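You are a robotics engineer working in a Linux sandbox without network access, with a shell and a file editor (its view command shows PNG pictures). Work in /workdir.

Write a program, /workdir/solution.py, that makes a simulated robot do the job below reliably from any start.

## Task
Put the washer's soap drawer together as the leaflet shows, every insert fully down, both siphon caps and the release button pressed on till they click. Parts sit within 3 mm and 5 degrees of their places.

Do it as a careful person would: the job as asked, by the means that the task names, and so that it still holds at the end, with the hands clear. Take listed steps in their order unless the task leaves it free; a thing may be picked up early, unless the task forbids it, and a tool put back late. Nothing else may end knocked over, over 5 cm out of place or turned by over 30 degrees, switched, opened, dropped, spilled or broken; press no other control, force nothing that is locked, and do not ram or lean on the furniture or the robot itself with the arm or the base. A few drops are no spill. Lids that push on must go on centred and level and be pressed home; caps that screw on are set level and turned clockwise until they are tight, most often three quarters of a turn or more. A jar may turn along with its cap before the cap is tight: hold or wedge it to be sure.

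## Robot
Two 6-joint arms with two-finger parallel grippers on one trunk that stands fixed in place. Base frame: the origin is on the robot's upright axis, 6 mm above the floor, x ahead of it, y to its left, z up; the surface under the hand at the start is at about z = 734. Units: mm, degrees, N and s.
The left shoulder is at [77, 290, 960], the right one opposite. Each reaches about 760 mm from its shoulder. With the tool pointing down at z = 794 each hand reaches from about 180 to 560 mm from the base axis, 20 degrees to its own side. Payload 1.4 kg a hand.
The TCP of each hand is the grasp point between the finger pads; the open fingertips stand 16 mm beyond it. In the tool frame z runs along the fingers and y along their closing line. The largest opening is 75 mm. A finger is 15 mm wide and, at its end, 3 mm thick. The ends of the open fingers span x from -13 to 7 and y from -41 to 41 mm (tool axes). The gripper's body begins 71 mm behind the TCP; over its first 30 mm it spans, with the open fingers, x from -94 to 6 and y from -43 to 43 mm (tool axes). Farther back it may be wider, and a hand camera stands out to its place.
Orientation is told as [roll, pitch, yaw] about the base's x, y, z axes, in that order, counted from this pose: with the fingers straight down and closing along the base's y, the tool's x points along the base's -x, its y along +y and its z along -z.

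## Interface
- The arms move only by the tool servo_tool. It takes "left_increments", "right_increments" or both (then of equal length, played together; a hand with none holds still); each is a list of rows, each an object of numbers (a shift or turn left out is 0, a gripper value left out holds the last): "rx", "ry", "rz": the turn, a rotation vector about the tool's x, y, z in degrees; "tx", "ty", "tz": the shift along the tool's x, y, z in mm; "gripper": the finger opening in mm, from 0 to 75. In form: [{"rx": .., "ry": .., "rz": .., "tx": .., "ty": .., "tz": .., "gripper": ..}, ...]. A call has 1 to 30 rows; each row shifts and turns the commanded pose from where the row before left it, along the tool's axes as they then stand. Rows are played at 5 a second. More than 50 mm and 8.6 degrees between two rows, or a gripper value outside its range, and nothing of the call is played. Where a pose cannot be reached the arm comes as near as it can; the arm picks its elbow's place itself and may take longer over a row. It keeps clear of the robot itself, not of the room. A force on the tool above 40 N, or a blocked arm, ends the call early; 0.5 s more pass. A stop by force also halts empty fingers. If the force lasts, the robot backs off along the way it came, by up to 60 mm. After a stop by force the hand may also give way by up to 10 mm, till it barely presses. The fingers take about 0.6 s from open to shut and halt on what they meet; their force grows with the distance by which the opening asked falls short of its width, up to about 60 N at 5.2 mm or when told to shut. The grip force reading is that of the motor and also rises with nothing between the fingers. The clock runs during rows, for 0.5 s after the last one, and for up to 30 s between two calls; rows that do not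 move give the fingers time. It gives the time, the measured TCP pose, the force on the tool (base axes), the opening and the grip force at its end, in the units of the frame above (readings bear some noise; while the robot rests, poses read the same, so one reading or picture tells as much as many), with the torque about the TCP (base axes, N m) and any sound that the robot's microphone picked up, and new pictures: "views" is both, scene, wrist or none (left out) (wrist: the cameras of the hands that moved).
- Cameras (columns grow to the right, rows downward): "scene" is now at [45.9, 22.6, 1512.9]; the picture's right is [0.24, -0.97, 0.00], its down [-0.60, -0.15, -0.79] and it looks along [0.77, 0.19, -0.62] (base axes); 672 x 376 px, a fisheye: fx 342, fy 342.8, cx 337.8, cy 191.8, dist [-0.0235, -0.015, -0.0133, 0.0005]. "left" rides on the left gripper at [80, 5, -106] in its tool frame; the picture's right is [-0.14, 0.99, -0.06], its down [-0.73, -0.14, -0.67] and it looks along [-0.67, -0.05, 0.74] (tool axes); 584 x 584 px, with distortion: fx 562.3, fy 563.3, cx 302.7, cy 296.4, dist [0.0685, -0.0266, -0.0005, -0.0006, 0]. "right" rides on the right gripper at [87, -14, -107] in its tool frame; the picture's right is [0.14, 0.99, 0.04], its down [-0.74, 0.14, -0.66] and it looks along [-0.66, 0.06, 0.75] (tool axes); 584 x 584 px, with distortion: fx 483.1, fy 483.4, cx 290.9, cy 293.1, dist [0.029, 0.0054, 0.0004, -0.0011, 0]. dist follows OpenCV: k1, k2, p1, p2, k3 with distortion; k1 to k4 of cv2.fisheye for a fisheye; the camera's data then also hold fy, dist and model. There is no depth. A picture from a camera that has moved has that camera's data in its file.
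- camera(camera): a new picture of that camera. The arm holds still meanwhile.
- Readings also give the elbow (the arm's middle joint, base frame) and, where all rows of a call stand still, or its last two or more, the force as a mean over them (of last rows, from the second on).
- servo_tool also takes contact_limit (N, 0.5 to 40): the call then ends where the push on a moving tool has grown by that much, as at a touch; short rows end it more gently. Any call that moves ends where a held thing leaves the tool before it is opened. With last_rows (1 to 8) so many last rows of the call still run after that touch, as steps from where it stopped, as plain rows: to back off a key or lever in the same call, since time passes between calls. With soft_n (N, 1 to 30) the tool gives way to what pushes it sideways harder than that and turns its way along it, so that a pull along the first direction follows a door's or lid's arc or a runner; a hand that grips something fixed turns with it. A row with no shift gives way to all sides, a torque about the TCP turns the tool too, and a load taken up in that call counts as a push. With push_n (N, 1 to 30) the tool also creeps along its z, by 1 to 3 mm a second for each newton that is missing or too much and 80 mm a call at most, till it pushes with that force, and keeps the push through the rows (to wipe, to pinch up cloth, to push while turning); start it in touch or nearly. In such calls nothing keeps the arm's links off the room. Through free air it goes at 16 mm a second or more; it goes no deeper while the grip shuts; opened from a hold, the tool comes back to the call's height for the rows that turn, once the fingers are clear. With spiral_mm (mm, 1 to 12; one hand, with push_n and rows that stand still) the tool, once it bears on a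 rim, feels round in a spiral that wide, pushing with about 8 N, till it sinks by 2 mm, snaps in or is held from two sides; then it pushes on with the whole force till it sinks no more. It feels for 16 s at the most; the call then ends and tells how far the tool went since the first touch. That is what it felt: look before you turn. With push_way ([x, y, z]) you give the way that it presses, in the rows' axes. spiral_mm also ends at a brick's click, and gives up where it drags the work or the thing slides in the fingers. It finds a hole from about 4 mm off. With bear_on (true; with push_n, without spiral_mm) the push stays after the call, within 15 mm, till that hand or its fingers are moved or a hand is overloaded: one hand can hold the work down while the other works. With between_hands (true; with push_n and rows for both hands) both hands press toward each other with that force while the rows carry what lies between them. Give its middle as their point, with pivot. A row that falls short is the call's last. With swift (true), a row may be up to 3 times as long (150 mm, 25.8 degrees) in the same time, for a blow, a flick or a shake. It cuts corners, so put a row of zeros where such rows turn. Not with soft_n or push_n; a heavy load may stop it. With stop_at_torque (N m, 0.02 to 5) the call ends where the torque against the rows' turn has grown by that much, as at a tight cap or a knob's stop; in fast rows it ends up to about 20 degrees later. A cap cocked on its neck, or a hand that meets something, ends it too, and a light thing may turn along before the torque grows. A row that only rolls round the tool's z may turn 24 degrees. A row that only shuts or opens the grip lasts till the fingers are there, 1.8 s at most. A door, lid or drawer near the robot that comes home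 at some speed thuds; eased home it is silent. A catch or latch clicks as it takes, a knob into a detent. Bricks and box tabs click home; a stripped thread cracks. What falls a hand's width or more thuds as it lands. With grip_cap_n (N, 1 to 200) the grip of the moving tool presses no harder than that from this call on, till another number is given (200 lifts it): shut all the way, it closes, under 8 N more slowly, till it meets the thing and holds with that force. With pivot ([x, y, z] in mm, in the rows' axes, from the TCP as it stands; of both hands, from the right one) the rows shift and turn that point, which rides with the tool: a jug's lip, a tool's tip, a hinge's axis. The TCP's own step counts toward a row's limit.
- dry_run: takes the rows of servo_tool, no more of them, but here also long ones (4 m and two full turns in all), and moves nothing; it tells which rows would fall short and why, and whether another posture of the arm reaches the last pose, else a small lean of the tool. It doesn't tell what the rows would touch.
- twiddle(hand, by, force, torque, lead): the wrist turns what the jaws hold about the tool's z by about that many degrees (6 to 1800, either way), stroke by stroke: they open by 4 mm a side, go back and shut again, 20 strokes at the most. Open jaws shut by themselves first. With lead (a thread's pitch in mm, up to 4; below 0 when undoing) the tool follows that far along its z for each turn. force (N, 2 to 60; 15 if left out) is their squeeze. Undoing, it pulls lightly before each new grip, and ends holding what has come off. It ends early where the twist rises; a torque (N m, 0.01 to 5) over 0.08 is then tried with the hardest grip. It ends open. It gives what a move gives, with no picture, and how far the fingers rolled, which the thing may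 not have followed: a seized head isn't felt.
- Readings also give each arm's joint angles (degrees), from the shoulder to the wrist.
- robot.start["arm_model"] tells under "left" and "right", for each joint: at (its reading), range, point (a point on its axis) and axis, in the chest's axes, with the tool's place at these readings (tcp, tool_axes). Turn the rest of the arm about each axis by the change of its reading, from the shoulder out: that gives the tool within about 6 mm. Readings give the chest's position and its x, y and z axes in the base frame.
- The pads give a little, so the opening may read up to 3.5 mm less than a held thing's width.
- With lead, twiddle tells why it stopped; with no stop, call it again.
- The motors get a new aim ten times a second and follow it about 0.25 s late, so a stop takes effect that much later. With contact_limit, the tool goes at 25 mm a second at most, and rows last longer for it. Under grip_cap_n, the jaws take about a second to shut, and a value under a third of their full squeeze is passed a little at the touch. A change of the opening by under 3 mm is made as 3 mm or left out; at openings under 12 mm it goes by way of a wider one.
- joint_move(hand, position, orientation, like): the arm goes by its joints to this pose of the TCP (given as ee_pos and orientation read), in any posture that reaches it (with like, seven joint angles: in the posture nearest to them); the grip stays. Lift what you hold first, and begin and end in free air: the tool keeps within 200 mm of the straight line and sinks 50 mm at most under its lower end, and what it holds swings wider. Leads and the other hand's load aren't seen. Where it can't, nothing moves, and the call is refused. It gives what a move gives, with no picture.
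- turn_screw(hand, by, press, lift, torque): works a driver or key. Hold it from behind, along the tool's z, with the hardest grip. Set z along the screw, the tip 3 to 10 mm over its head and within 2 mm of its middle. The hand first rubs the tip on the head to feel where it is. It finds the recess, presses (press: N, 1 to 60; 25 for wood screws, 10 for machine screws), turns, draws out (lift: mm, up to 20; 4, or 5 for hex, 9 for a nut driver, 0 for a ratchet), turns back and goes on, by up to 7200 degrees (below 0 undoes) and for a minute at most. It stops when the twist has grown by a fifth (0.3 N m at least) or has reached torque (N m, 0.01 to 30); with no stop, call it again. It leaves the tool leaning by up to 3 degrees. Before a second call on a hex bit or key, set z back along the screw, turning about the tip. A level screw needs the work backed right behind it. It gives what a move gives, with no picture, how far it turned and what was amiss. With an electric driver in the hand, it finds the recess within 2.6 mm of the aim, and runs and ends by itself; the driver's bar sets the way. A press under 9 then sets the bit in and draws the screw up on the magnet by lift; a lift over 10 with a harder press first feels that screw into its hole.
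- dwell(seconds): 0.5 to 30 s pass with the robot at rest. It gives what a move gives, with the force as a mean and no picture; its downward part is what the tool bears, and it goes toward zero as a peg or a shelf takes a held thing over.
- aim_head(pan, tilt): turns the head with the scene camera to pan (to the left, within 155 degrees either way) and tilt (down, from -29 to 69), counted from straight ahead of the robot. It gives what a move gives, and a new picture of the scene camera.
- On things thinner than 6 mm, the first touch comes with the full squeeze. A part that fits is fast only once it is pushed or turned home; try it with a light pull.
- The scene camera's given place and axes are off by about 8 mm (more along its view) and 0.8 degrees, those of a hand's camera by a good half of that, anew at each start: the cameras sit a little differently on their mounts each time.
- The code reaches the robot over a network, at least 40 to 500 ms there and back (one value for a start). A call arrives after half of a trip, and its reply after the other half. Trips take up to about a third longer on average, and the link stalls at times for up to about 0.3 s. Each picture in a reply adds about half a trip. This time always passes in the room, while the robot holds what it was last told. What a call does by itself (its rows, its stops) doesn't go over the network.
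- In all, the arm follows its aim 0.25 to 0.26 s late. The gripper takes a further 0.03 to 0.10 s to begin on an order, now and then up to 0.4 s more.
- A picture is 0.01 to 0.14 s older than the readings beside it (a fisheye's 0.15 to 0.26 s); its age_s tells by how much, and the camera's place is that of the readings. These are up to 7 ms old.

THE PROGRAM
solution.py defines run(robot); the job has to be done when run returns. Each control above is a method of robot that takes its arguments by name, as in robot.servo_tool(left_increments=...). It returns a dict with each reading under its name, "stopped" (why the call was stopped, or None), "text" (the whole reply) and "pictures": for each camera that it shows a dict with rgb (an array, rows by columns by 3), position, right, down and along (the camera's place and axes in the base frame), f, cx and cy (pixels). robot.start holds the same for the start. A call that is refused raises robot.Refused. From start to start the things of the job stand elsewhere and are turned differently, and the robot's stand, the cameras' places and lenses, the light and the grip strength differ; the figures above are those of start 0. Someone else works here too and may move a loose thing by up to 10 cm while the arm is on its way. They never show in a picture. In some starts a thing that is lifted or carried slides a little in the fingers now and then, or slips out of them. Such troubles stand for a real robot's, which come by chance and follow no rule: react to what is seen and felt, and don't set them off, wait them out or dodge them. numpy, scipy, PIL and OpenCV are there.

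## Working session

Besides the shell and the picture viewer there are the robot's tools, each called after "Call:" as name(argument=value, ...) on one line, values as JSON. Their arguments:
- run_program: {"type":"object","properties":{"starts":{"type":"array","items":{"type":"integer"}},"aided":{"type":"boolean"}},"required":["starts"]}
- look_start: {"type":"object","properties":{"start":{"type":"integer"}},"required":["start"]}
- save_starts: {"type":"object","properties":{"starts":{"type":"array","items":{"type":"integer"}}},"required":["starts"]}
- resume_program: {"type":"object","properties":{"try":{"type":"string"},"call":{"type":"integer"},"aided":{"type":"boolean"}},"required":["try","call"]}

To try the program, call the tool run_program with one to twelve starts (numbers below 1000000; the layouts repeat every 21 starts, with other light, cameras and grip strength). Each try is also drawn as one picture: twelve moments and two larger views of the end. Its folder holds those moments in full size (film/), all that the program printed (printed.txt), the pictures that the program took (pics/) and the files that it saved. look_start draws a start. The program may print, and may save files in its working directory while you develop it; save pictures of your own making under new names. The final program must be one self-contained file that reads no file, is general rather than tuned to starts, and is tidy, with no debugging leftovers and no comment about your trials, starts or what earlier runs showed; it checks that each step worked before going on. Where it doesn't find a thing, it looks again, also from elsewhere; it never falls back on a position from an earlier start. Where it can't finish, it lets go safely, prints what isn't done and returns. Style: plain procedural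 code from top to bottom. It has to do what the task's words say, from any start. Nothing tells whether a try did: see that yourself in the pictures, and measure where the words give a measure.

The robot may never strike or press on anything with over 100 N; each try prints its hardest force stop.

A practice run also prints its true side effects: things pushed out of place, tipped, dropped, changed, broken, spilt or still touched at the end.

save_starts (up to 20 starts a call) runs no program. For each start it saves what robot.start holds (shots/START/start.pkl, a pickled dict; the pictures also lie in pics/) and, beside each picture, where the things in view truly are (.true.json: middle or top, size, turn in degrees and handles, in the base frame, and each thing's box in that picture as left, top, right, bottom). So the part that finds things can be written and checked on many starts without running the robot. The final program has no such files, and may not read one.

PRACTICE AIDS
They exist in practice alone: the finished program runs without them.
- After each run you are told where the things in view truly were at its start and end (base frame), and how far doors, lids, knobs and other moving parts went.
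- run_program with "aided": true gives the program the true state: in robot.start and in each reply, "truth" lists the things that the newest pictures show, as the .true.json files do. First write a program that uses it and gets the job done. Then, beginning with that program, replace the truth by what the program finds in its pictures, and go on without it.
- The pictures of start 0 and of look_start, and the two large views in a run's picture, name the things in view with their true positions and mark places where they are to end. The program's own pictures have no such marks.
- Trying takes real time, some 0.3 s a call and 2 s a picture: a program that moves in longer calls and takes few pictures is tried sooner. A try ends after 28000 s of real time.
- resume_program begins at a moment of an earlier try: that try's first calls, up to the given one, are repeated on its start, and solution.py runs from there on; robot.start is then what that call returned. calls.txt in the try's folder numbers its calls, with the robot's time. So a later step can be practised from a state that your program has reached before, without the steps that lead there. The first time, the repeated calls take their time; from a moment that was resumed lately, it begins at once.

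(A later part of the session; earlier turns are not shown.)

```bash
cd /workdir && cat dev/sum.sh; bash dev/sum.sh 024 'TROUBLE|!!|RESULT' | grep -v "heard: snap" | cut -c1-170
```

```text
#!/bin/bash
# sum.sh [runprefix] : brief summary of a batch
p=${1:-$(ls -d /workdir/runs/* | tail -1 | xargs basename | cut -d_ -f1)}
for d in /workdir/runs/${p}_*; do echo "== $(basename $d) plans $(grep -c PLAN $d/log.txt) lineups $(( $(grep -c 'lined up' $d/log.txt)/2 )) rims $(grep -c "on rim" $d/log.txt) results $(grep -c RESULT $d/log.txt)"; grep -E "${2:-TROUBLE|!! }" $d/log.txt | grep -v "None \['heard: snap'\]" | cut -c1-170; done
== 024_start210 plans 13 lineups 8 rims 4 results 8
42/15 TROUBLE the fingers missed the cap
144/30 RESULT first siphon cap 0.69 [ 0.1  0.1  0.2 -0.2 -0.2 -0. ] ['snap']
208/41 RESULT second siphon cap 0.53 [ 0.3 -0.2  0.3  0.2  0.2  0. ] ['snap']
248/49 RESULT divider 0.73 [-0.1 -0.4  0.4  0.  -0.   0. ] []
284/59 RESULT grille 0.78 [ 0.2  0.4 -0.1  0.  -0.2  0.1] []
324/67 RESULT liquid gate 0.66 [-0.3 -0.3  0.4 -0.  -0.1  0.1] []
365/77 RESULT strainer 0.59 [ 0.3 -0.3 -0.2  0.  -0.1 -0.1] []
406/85 RESULT release button 0.7 [ 0.1 -0.1 -1.   0.  -0.1  0. ] ['snap']
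472/100 RESULT front panel 0.61 [ 0.  -0.3  0.3 -0.3  0.1 -0. ] []
== 024_start214 plans 16 lineups 13 rims 7 results 8
95/24 RESULT first siphon cap 0.67 [-0.1  0.2  0.2 -0.1 -0.  -0. ] ['snap']
175/38 RESULT second siphon cap 0.48 [-0.  -0.1  0.3  0.1  0.  -0. ] ['snap']
217/46 RESULT divider 0.66 [ 0.  -0.5 -0.6 -0.1  0.3 -0.2] []
258/56 RESULT grille 0.76 [ 0.5  0.6  0.1  0.  -0.1  0. ] []
299/66 RESULT liquid gate 0.6 [ 0.  -0.4 -0.8 -0.1  0.1 -0.1] []
340/76 RESULT strainer 0.67 [-0.  -0.5 -0.2  0.   0.1 -0.2] []
513/103 !! stopped in row 4 (right hand): the force on the tool passed its limit at 50 N (the readings are from after the stop); the commanded pose is now the measured on
513/103 TROUBLE the right arm was stopped: stopped in row 4 (right hand): the force on the tool passed its limit at 50 N (the readings are from after the stop); the comma
565/114 RESULT release button 0.71 [ 0.1  0.2 -0.8  0.   0.   0. ] ['snap']
610/119 TROUBLE the fingers missed the panel
625/121 TROUBLE the fingers missed the panel
677/133 RESULT front panel 0.64 [-0.4 -0.2  0.6 -0.   0.2  0.1] []
== 024_start218 plans 15 lineups 8 rims 6 results 8
131/27 RESULT first siphon cap 0.6 [ 0.   0.3 -0.3  0.   0.   0. ] ['snap']
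237/43 RESULT second siphon cap 0.63 [ 0.1  0.2 -0.1  0.1 -0.1  0. ] ['snap']
289/53 RESULT divider 0.66 [ 0.   0.   0.1 -0.2  0.1  0.1] []
330/63 RESULT grille 0.66 [ 0.2  0.6 -0.   0.  -0.   0.2] []
370/71 RESULT liquid gate 0.64 [-0.6  0.1  0.1  0.1 -0.3  0.2] []
409/81 RESULT strainer 0.62 [-0.1 -0.2 -0.1 -0.  -0.2  0.1] []
448/89 RESULT release button 0.42 [ 0.   0.1 -0.9  0.  -0.   0. ] ['snap']
458/91 TROUBLE the fingers missed the panel
493/96 TROUBLE the fingers missed the panel
545/108 RESULT front panel 0.7 [-0.2 -0.9  0.  -2.2  0.2  0. ] []
== 024_start222 plans 11 lineups 10 rims 8 results 8
117/27 RESULT first siphon cap 0.63 [-0.1  0.1  0.2  0.  -0.1 -0. ] ['snap']
175/38 RESULT second siphon cap 0.42 [ 0.1 -0.2  0.2  0.  -0.   0. ] ['snap']
214/46 RESULT divider 0.68 [ 0.1 -0.3 -0.3 -0.1  0.2  0. ] []
264/58 RESULT grille 0.69 [-0.   0.6 -0.   0.   0.1  0.2] []
309/68 RESULT liquid gate 0.66 [-0.2 -0.4 -0.9 -0.1 -0.2 -0.1] []
352/78 RESULT strainer 0.54 [-0.4 -0.4 -0.3 -0.3  0.  -0.1] []
459/98 RESULT release button 0.7 [ 0.1  0.2 -0.6  0.   0.   0. ] ['snap']
506/110 RESULT front panel 0.63 [ 0.8 -0.4  0.4 -0.4  0.   0. ] []
== 024_start224 plans 12 lineups 8 rims 5 results 8
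111/27 RESULT first siphon cap 0.71 [ 0.1 -0.   0.3 -0.1 -0.1 -0. ] ['snap']
200/41 RESULT second siphon cap 0.65 [ 0.3 -0.   0.1  0.1 -0.1  0. ] ['snap']
235/49 RESULT divider 0.7 [-0.1 -0.3  0.3  0.1 -0.2 -0. ] []
275/59 RESULT grille 0.79 [ 0.3  0.6  0.1 -0.  -0.  -0.1] []
319/69 RESULT liquid gate 0.55 [-0.  -0.5  0.6 -0.1 -0.  -0.1] []
359/79 RESULT strainer 0.63 [ 0.  -0.3 -0.4 -0.1 -0.1 -0. ] []
399/87 RESULT release button 0.73 [ 0.2  0.1 -0.7 -0.1  0.   0. ] ['snap']
450/99 RESULT front panel 0.68 [-0.3 -0.3  0.3 -0.5 -0.  -0.1] []
== 024_start225 plans 14 lineups 8 rims 5 results 8
111/27 RESULT first siphon cap 0.65 [-0.3 -0.1  0.4 -0.1 -0.1  0. ] ['snap']
127/29 TROUBLE the fingers missed the cap
217/45 RESULT second siphon cap 0.63 [ 0.5 -0.2 -0.1  0.1 -0.1  0. ] ['snap']
255/53 RESULT divider 0.69 [-0.2 -0.3 -1.1  0.  -0.2 -0. ] []
303/65 RESULT grille 0.68 [ 0.5  1.3  1.1 -0.3 -0.3 -0.1] []
339/73 RESULT liquid gate 0.62 [-0.1 -0.5 -0.7 -0.1 -0.1 -0. ] []
379/83 RESULT strainer 0.54 [-0.2 -0.4  0.8 -0.1  0.1 -0.1] []
416/91 RESULT release button 0.7 [ 0.   0.1 -0.9 -0.  -0.  -0. ] ['snap']
492/106 RESULT front panel 0.64 [ 0.  -0.4  0.1 -0.2  0.  -0.1] []
```

View /workdir/runs/024_start214/film.png

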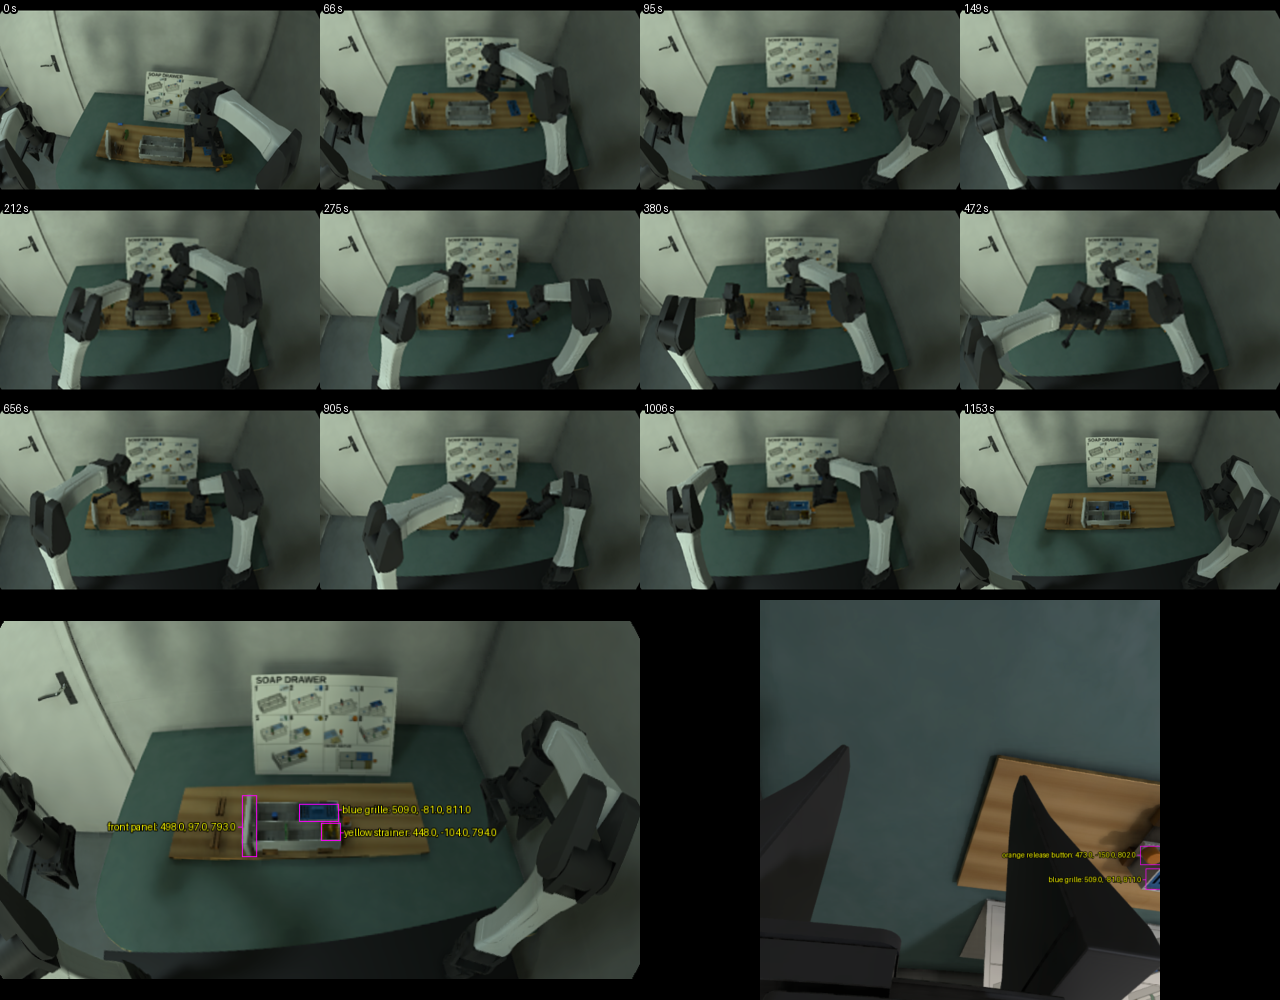

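```bash
cd /workdir && awk -F/ '$1>=340 && $1<=520' runs/024_start214/log.txt | grep -v "  land\|   end\|  feel" | cut -c1-190
```

```text
340/76   drawer right 0.64 860 [ 0.4  0.3  3.   0.1 -0.2  0.1]
340/76   drawer left 0.75 835 [-0.1 -0.1 -0.1  0.  -0.  -0. ]
340/76 RESULT strainer 0.67 [-0.  -0.5 -0.2  0.   0.1 -0.2] []
340/76 checkpoint release button
342/77   registered 0.73 320 [-1.4 -0.4 -0.5 -0.1 -0.1  0.1]
342/77 inspect button 0.66 [ 0.5  0.3  0.2  0.   0.  -0.8]
342/77   plan cost 10.12
342/77 PLAN release button button right False False 46.0 [0, 0] [ 352.3 -318.7  758. ] [ 411.8 -293.2  769.9]
344/78   registered 0.68 157 [ 0.2 -0.3 -0.4  0.  -0.1 -0.1]
344/78 take button 0.66 97 [-0.3 -0.1 -0.   0.   0.  -0.8]
345/78   descend [-3.7  0.9 -2. ] 0
351/78 gripped 18.5 [-2.9  1.3 -1.2 -0.1  0.9  0.2]
353/78 lift [-0.5  0.6 -1.9]
356/79   registered 0.73 51 [ 0.3  0.5  0.1  0.1 -0.   0.3]
356/79 in hand 1 0.69 45 [-3.8 -0.  -1.4  0.   1.8  0. ]
358/79 down [-2.1  1.5 -0.8 -0.2  1.   0.1] [-3.7 -0.1  4.5]
362/79 checkpoint release button
364/80   registered 0.62 899 [ 0.2 -1.5  0.2  0.2 -0.1  0.2]
364/80 inspect button 0.71 [-0.1  3.7  0.4 -0.   0.  -1.4]
364/80   plan cost 6.55
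364/80 PLAN release button button right True False 46.0 [-50, 40] [ 409.9 -287.9  770.2] [ 464.9 -167.3  796.4]
366/81   registered 0.72 336 [ 0.6 -0.6  0.  -0.6  0.2 -0.2]
366/81 take button 0.54 95 [-0.7 -1.1 -0.7 -0.   0.  -0.7]
367/81   descend [ 0.9  0.9 -0.5] 0
369/81 gripped 18.8 [1.  1.1 0.3 0.2 0.3 0.1]
371/81 lift [ 0.   0.8 -2.8]
376/83   drawer right 0.78 554 [-1.5  1.9 -0.7 -0.  -0.2  0. ]
376/83   drawer left 0.76 511 [-0.1 -1.5 -0.1 -0.2  0.  -0.1]
376/83 in hand 2 0.74 76 [ 1.1  0.  -1.5  0.   1.   0. ]
377/83 lined up [ 0.1  0.3  0.  -0.2 -1.6  0.3] [-0.1  3.2  8.3 -0.4  0.2 -0.3]
379/85   drawer right 0.75 500 [ 0.   0.2  0.  -0.1 -0.2 -0. ]
379/85   drawer left 0.76 514 [ 0.3  0.4  0.1  0.1 -0.   0.1]
379/85 in hand 2 0.76 82 [ 1.2  0.  -1.7 -0.   1.3 -0. ]
379/85 lined up [ 0.2  0.6  0.  -0.6 -1.8  0.3] [ 0.1  3.2  8.5 -0.6  0.5 -0.3]
383/85   push 0.0 [ 0.1  0.5  5.4 -0.2  0.6 -0.3] [ 2.6 -1.5 -0.4] 18.9
384/85   push 4.0 [ 0.9 -0.1  1.9 -0.3  0.2 -0.2] [-3.6 -1.3  8. ] 18.9
385/85   push 4.0 [ 0.9 -0.   1.8 -0.4  0.2 -0.2] [-3.5 -2.   8.9] 18.9
386/85   push 8.0 [ 0.9 -0.7  0.4 -0.5  0.  -0.1] [-2.8 -1.9 12.6] 18.9
387/85   push 12.0 [ 0.8 -1.1 -0.7 -0.6  0.  -0.2] [-1.5 -2.6 16.3] 18.9
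388/85   push 16.0 [ 1.4 -1.2 -1.8 -0.7 -0.1 -0.1] [-4.5 -1.5 20.6] 18.8
389/85   push 20.0 [ 2.5 -2.6 -4.  -1.1 -0.  -0.2] [-1.6 -2.7 23.9] 18.8
390/85   push 24.0 [ 2.9 -1.5 -3.8 -1.1 -0.1 -0.3] [-1.9 -2.  22.5] 18.8
391/85   push 28.0 [ 3.7 -4.9 -6.3 -1.7 -0.4 -0.2] [-1.6 -2.3 25.5] 18.8
392/85   push 32.0 [ 4.5 -4.3 -6.9 -1.4 -1.4 -0.3] [-1.4 -2.  27.9] 18.8
393/85 relaxed [ 1.7  0.8  3.9 -0.4  0.1 -0.3]
395/85 lift [ 0.   1.  -1.6]
399/87   drawer right 0.75 526 [ 0.7  0.1 -0.   0.1  0.1  0.2]
399/87   drawer left 0.76 502 [1.4 2.  0.2 0.  0.1 0.2]
399/87 in hand 2 0.78 87 [ 1.2  0.  -1.7 -0.   1.3 -0. ]
401/87 lined up [ 0.1  1.   0.  -0.1 -1.8  0. ] [ 0.5  3.8  9.6 -0.4 -0.  -0. ]
403/89   drawer right 0.72 442 [ 0.5 -0.5  0.9  0.1  0.1 -0.1]
403/89   drawer left 0.75 477 [-0.2 -0.4 -0.  -0.1  0.1 -0. ]
403/89 in hand 2 0.77 81 [ 1.2  0.  -1.6  0.   1.3  0. ]
403/89 lined up [ 0.2  0.5  0.   0.1 -1.6 -0.1] [ 0.1  3.3  8.6 -0.3 -0.1  0.1]
406/89   push 0.0 [-0.2 -0.3  2.8 -0.8  0.4 -0.1] [-1.4 -2.1  3.4] 18.9
407/89   push 0.0 [-0.2 -0.5  3.6 -0.6  0.4  0. ] [-0.5 -1.3  1.9] 18.9
408/89   push 4.0 [ 0.8 -0.6  1.8 -0.7  0.1 -0. ] [ 0.2 -2.4  5.1] 18.9
409/89   push 4.0 [ 0.1 -0.9  0.9 -0.7  0.3 -0.1] [-2.9 -2.1  6.3] 18.8
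410/89   push 8.0 [ 0.4 -1.5 -0.1 -0.6  0.2  0.1] [-1.2 -1.3 10.7] 18.9
411/89   push 12.0 [ 0.9 -1.4 -1.5 -0.7  0.3 -0. ] [-1.7 -3.4 16.3] 18.8
412/89   push 16.0 [ 0.8 -1.7 -1.9 -0.7  0.2  0.1] [-0.6 -2.1 16.5] 18.8
413/89   push 20.0 [ 1.  -2.4 -3.2 -0.7  0.1 -0.2] [-0.3 -1.7 19.3] 18.8
414/89   push 24.0 [ 2.1 -2.4 -5.2 -1.3 -0.2  0.4] [-4.3 -3.5 24.8] 18.8
415/89   push 28.0 [ 11.   -4.4 -13.9  -1.4  -3.3  -0.7] [-0.7 -4.2 22.2] 18.9
416/89   push 32.0 [ 12.3  -3.5 -16.4  -1.7  -3.4  -1. ] [-3.8 -4.2 26.4] 18.9
417/89 relaxed [-1.2  1.2  0.8 -0.8  1.  -0.2]
419/89 lift [-0.1  0.2 -2.9]
424/91   drawer right 0.51 515 [ 4.3  4.8  1.   0.3  1.2 -0. ]
424/91   drawer left 0.44 494 [10.   5.6  3.1  0.3  1.9  0.3]
424/91 in hand 2 0.58 97 [-0.1 -0.   0.1 -0.  -0.3 -0. ]
426/91 lined up [ 0.   1.   0.   0.2 -1.3 -0.3] [ 0.4  3.9  9.9  0.2 -0.2  0.3]
428/93   drawer right 0.59 501 [0.2 0.4 0.8 0.3 0.1 0.3]
428/93   drawer left 0.47 493 [-0.3  0.   0.2  0.1  0.1  0.1]
428/93 in hand 2 0.64 90 [ 0.  -0.  -0.1 -0.  -0.3 -0. ]
433/93 lined up [ 0.5 -0.1  0.  -0.4 -1.4  0. ] [-0.7  4.1 12.5  0.4  0.4 -0. ]
438/93   push 0.0 [-0.5  0.9  5.  -0.4  0.3  0.1] [ 2.3 -0.9 -0.8] 18.9
439/93   push 4.0 [ 0.7 -0.6 -0.5 -0.4 -0.3  0. ] [0.  0.3 5.2] 18.9
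440/93   push 8.0 [-0.2 -1.3 -1.6 -0.2  0.6  0. ] [-1.3 -0.8 11.9] 18.9
441/93   push 12.0 [ 0.5 -0.9 -3.  -0.9  0.2  0.1] [-4.7 -1.2 14.1] 18.9
442/93   push 16.0 [ 1.9 -0.8 -3.6 -0.4 -0.7 -0.4] [ 1.7 -1.5 13.6] 18.9
443/93   push 20.0 [ 6.5 -1.1 -8.6 -1.9 -0.9 -0.8] [-3.7 -3.8 19.7] 18.9
444/93   push 24.0 [ 19.7  -4.6 -28.7  -1.5  -5.7  -1.5] [ 1.3 -3.2 14.9] 18.9
445/93   push 28.0 [ 20.1  -4.5 -29.1  -2.   -6.9  -1.1] [-2.8 -2.1 16.4] 18.9
446/93   push 32.0 [ 20.2  -5.3 -30.8  -2.1  -7.   -1.4] [ 0.8 -3.3 20.9] 18.9
447/93 relaxed [ 14.9  -2.8 -16.9  -2.   -4.   -1.3]
449/93 lift [ 0.6  0.1 -2.5]
454/95   drawer right 0.6 556 [-1.7  0.9 -2.9 -0.3 -0.7 -0.1]
454/95   drawer left 0.72 498 [-8.5  6.9 -2.9 -0.3 -1.7 -0.2]
454/95 in hand 2 0.52 110 [ 1.8  0.  -2.7  0.   1.6  0. ]
455/95 lined up [-1.2  0.9  0.  -0.1 -1.4  0.2] [ 0.3  4.4  8.  -0.2  0.  -0.2]
457/97   drawer right 0.71 423 [-0.4  5.8  0.1 -0.2 -0.   0.1]
457/97   drawer left 0.76 464 [-0.1  0.1  0.1 -0.  -0.  -0. ]
457/97 in hand 2 0.73 66 [ 1.3  0.  -2.2  0.   1.7  0. ]
462/97 lined up [-0.3  0.2  0.  -0.3 -1.  -0.1] [-0.5  4.4 10.6  0.5  0.4  0.1]
468/99   drawer right 0.68 433 [ 0.1 -1.3 -0.1 -0.3 -0.  -0.1]
468/99   drawer left 0.76 434 [-0. -0.  0. -0.  0. -0.]
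468/99 in hand 2 0.67 82 [ 1.4  0.  -2.2  0.   1.9  0. ]
468/99   on rim [-0.7  0.1 -0.9 -1.3  0.6  0.2]
473/99   push 0.0 [-0.6  0.4  6.1 -0.3  0.4  0.2] [ 2.6 -1.2  0.5] 18.9
474/99   push 4.0 [ 0.1 -0.4  2.4 -0.2  0.2  0.1] [-0.1 -1.6  7.8] 18.9
475/99   push 4.0 [ 0.2 -0.5  2.3 -0.2  0.2  0.2] [-1.3 -1.2  8.1] 18.9
476/99   push 8.0 [ 1.  -0.2  1.1 -0.3  0.1 -0.1] [-1.9 -1.  12. ] 18.9
477/99   push 12.0 [-0.  -0.9 -0.2 -0.3  0.2  0.1] [-0.9 -2.4 16. ] 18.9
478/99   push 16.0 [ 0.7 -1.3 -1.4 -0.5 -0.1  0.1] [-1.7 -1.6 19.2] 18.9
479/99   push 20.0 [ 1.  -2.  -2.7 -0.6 -0.1  0. ] [-2.3 -3.  24. ] 18.9
480/99   push 24.0 [ 3.4 -2.4 -5.4 -1.1 -0.3 -0.2] [-5.2 -3.  27.2] 18.9
481/99   push 28.0 [ 14.8  -4.3 -14.   -1.4  -3.9  -1.4] [-1.3 -5.1 23.6] 18.9
482/99   push 32.0 [ 23.5  -6.  -31.1  -3.1  -6.1  -1.5] [-2.7 -6.4 27.7] 18.9
483/99 relaxed [ 22.2  -0.2 -18.3  -1.9  -4.6  -1.8]
485/99 lift [ 1.3  0.6 -2.3]
490/101   drawer right 0.68 469 [ 0.2  0.9  0.7  0.1 -0.   0.1]
490/101   drawer left 0.75 494 [ 0.6  0.3  0.5 -0.2 -0.1 -0. ]
490/101 in hand 2 0.73 77 [ 1.4  0.  -2.3  0.   2.3  0. ]
494/101 lined up [-0.5  0.4  0.  -0.2 -1.2  0.2] [-0.3  4.5 10.4  0.3  0.3 -0.2]
496/103   drawer right 0.7 486 [0.  0.2 0.6 0.1 0.  0. ]
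496/103   drawer left 0.74 491 [-0.2 -0.1  0.1 -0.1  0.  -0.1]
496/103 in hand 2 0.76 77 [ 1.4  0.  -2.3  0.   2.5  0. ]
498/103 lined up [ 0.2 -0.2  0.  -0.5 -1.1 -0.1] [-0.8  3.8 10.8  0.4  0.6  0.1]
504/103   push 0.0 [ 0.3  0.4  4.1 -0.3  1.  -0.2] [ 1.5 -3.6  2.8] 18.9
505/103   push 4.0 [ 0.8 -0.2  1.5 -0.5  0.5 -0.1] [-1.3 -1.8  6.9] 18.9
506/103   push 4.0 [ 0.8  0.1  2.  -0.4  0.5 -0.2] [ 1.1 -3.8  7.2] 18.9
507/103   push 8.0 [ 1.1 -0.6  0.1 -0.6  0.4 -0.2] [-1.5 -2.3 10.7] 18.9
508/103   push 12.0 [ 1.  -1.1 -1.2 -0.6  0.4 -0.1] [-2.3 -3.3 16.7] 18.9
509/103   push 16.0 [ 1.4 -1.5 -2.6 -0.7  0.3 -0. ] [-1.3 -3.  20.7] 18.9
510/103   push 20.0 [ 1.6 -1.9 -2.9 -0.5  0.1 -0.1] [ 1.1 -3.5 19.9] 18.9
511/103   push 24.0 [ 1.9 -1.9 -4.5 -1.2 -0.2  0.1] [-4.4 -4.2 26.4] 18.9
512/103   push 28.0 [ 8.1 -4.1 -8.7 -0.9 -2.5 -0.8] [-0.8 -4.8 24.1] 18.9
513/103 !! stopped in row 4 (right hand): the force on the tool passed its limit at 50 N (the readings are from after the stop); the commanded pose is now the measured one []
513/103 TROUBLE the right arm was stopped: stopped in row 4 (right hand): the force on the tool passed its limit at 50 N (the readings are from after the stop); the commanded pose is now the
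517/104   registered 0.75 36 [-1.3  0.3  0.3  0.   0.   0. ]
517/104 in hand 1 0.7 33 [ 0.9  0.  -2.   0.   2.4  0. ]
519/104 down [ 2.7 -1.7  3.8  0.2 -0.2  0. ] [-2.6  1.2  3.6]
```

```bash
cd /workdir && cat dev/show.py dev/load.py; cat dev/rel.py | head -30
```

```text
"""show.py run call [call...]  : draws kept fits"""
exec(open('/workdir/dev/load.py').read())
run=sys.argv[1] if '/' in sys.argv[1] else sorted(glob.glob('runs/*_start'+sys.argv[1]))[-1];ims=[];CR=int(os.environ.get('C',400));SC=int(os.environ.get('S',1))
for k in pickle.load(open(run+'/kept.pkl','rb')):
    if k[0]=='track' and str(k[1]) in sys.argv[2:]:
        S=KINDS[k[2]]['shape']
        for s in k[3]: ims.append(label(draw(fat(run,s),[(S,k[4]['pose'])]+[(S,k[5])]*int(os.environ.get('G',1)),SC,CR),'%d %.2f'%(k[1],k[4]['merit'])))
    if k[0]=='drawer' and 'd%d'%k[1] in sys.argv[2:]: ims.append(label(cv2.resize(draw(fat(run,k[2]),[(DRAWER,k[3]['pose'])]),(CR,CR),interpolation=cv2.INTER_AREA),k[1]))
for a in sys.argv[2:]:
    if a[0]=='p': ims.append(label(cv2.resize(bright(cv2.imread(picfiles(run)[int(a[1:])-1])[::-1,::-1,::-1]),(CR,CR),interpolation=cv2.INTER_AREA),a))
montage(ims,min(len(ims),int(os.environ.get('N',4))))
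exec(open('/workdir/dev/v.py').read())
import zlib
def log(*a):
    if VERB: print(*[round(float(x),2) if isinstance(x,(float,np.floating)) else x for x in a])
def keep(*a): pass
VERB=1
np.set_printoptions(precision=1,suppress=True,linewidth=200)
def picfiles(run):
    return sorted([f for f in glob.glob(run+'/pics/*.png') if '/000_' not in f],key=lambda f:int(os.path.basename(f).split('_')[0]))
def fat(run,s):
    f=picfiles(run)[s['pic']-1];p=json.load(open(f[:-3]+'json'))
    v=make_view(dict(position=[0,0,0],right=X,down=Y,along=Z,f=1,cx=0,cy=0,rgb=cv2.imread(f)[:,:,::-1].copy()))
    v.update({k:x for k,x in s.items() if k!='range'})
    v['range']=np.frombuffer(zlib.decompress(s['range'][1]),np.float32).reshape(s['range'][2]).copy();return v
def load(run,k=0):
    tag,a,w=pickle.load(open(sorted(glob.glob(run+'/state_*.pkl'))[k],'rb'))
    WORLD.clear();WORLD.update(w);WORLD['views']=[fat(run,s) for s in w.get('views',[])]
    for h in HANDS: ARMS[h].clear();ARMS[h].update(a[h])
    for k in KINDS.values(): k.pop('tables',0)
NAME={'cap':'blue siphon cap','button':'orange release button','divider':'grey divider','gate':'green liquid gate','grille':'blue grille','strainer':'yellow strainer','panel':'front panel'}
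def truths(run):
    T={}
    for r in pickle.load(open(run+'/replies.pkl','rb')):
        for t in r[3].get('truth',[]) or []: T[(t['name'],tuple(np.round(np.array(t.get('centre',t.get('top')))/8)))]=t
    return list(T.values())
def true_parts(run):
    T=truths(run);d=[t for t in T if t['name']=='soap drawer'][0]
    D=pose(d['centre'],turn(Z*d['yaw']))@pose((-11.5,0,-24));M=WORLD['board']@inv(D);out=[]
    for k in NAME:
        for t in T:
            if t['name']==NAME[k]: out.append((k,apply(M,t['centre']),t))
    return out
"""rel.py start name from to : true place of a thing in the drawer's frame"""
exec(open('/workdir/dev/load.py').read())
run=sys.argv[1] if '/' in sys.argv[1] else sorted(glob.glob('runs/*_start'+sys.argv[1]))[-1]
R=pickle.load(open(run+'/replies.pkl','rb'));D=None
for i,r in enumerate(R,1):
    for t in r[3].get('truth',[]) or []:
        if t['name']=='soap drawer': D=pose(t['centre'],turn(Z*t['yaw']))@pose((-11.5,0,-24));d=t
    for t in r[3].get('truth',[]) or []:
        if sys.argv[2] in t['name'] and int(sys.argv[3])<=i<=int(sys.argv[4]): print(i,apply(inv(D),t['centre']),round(t['yaw']-d['yaw'],1),t.get('tilt'),t['centre'],d['centre'],d['yaw'])
```

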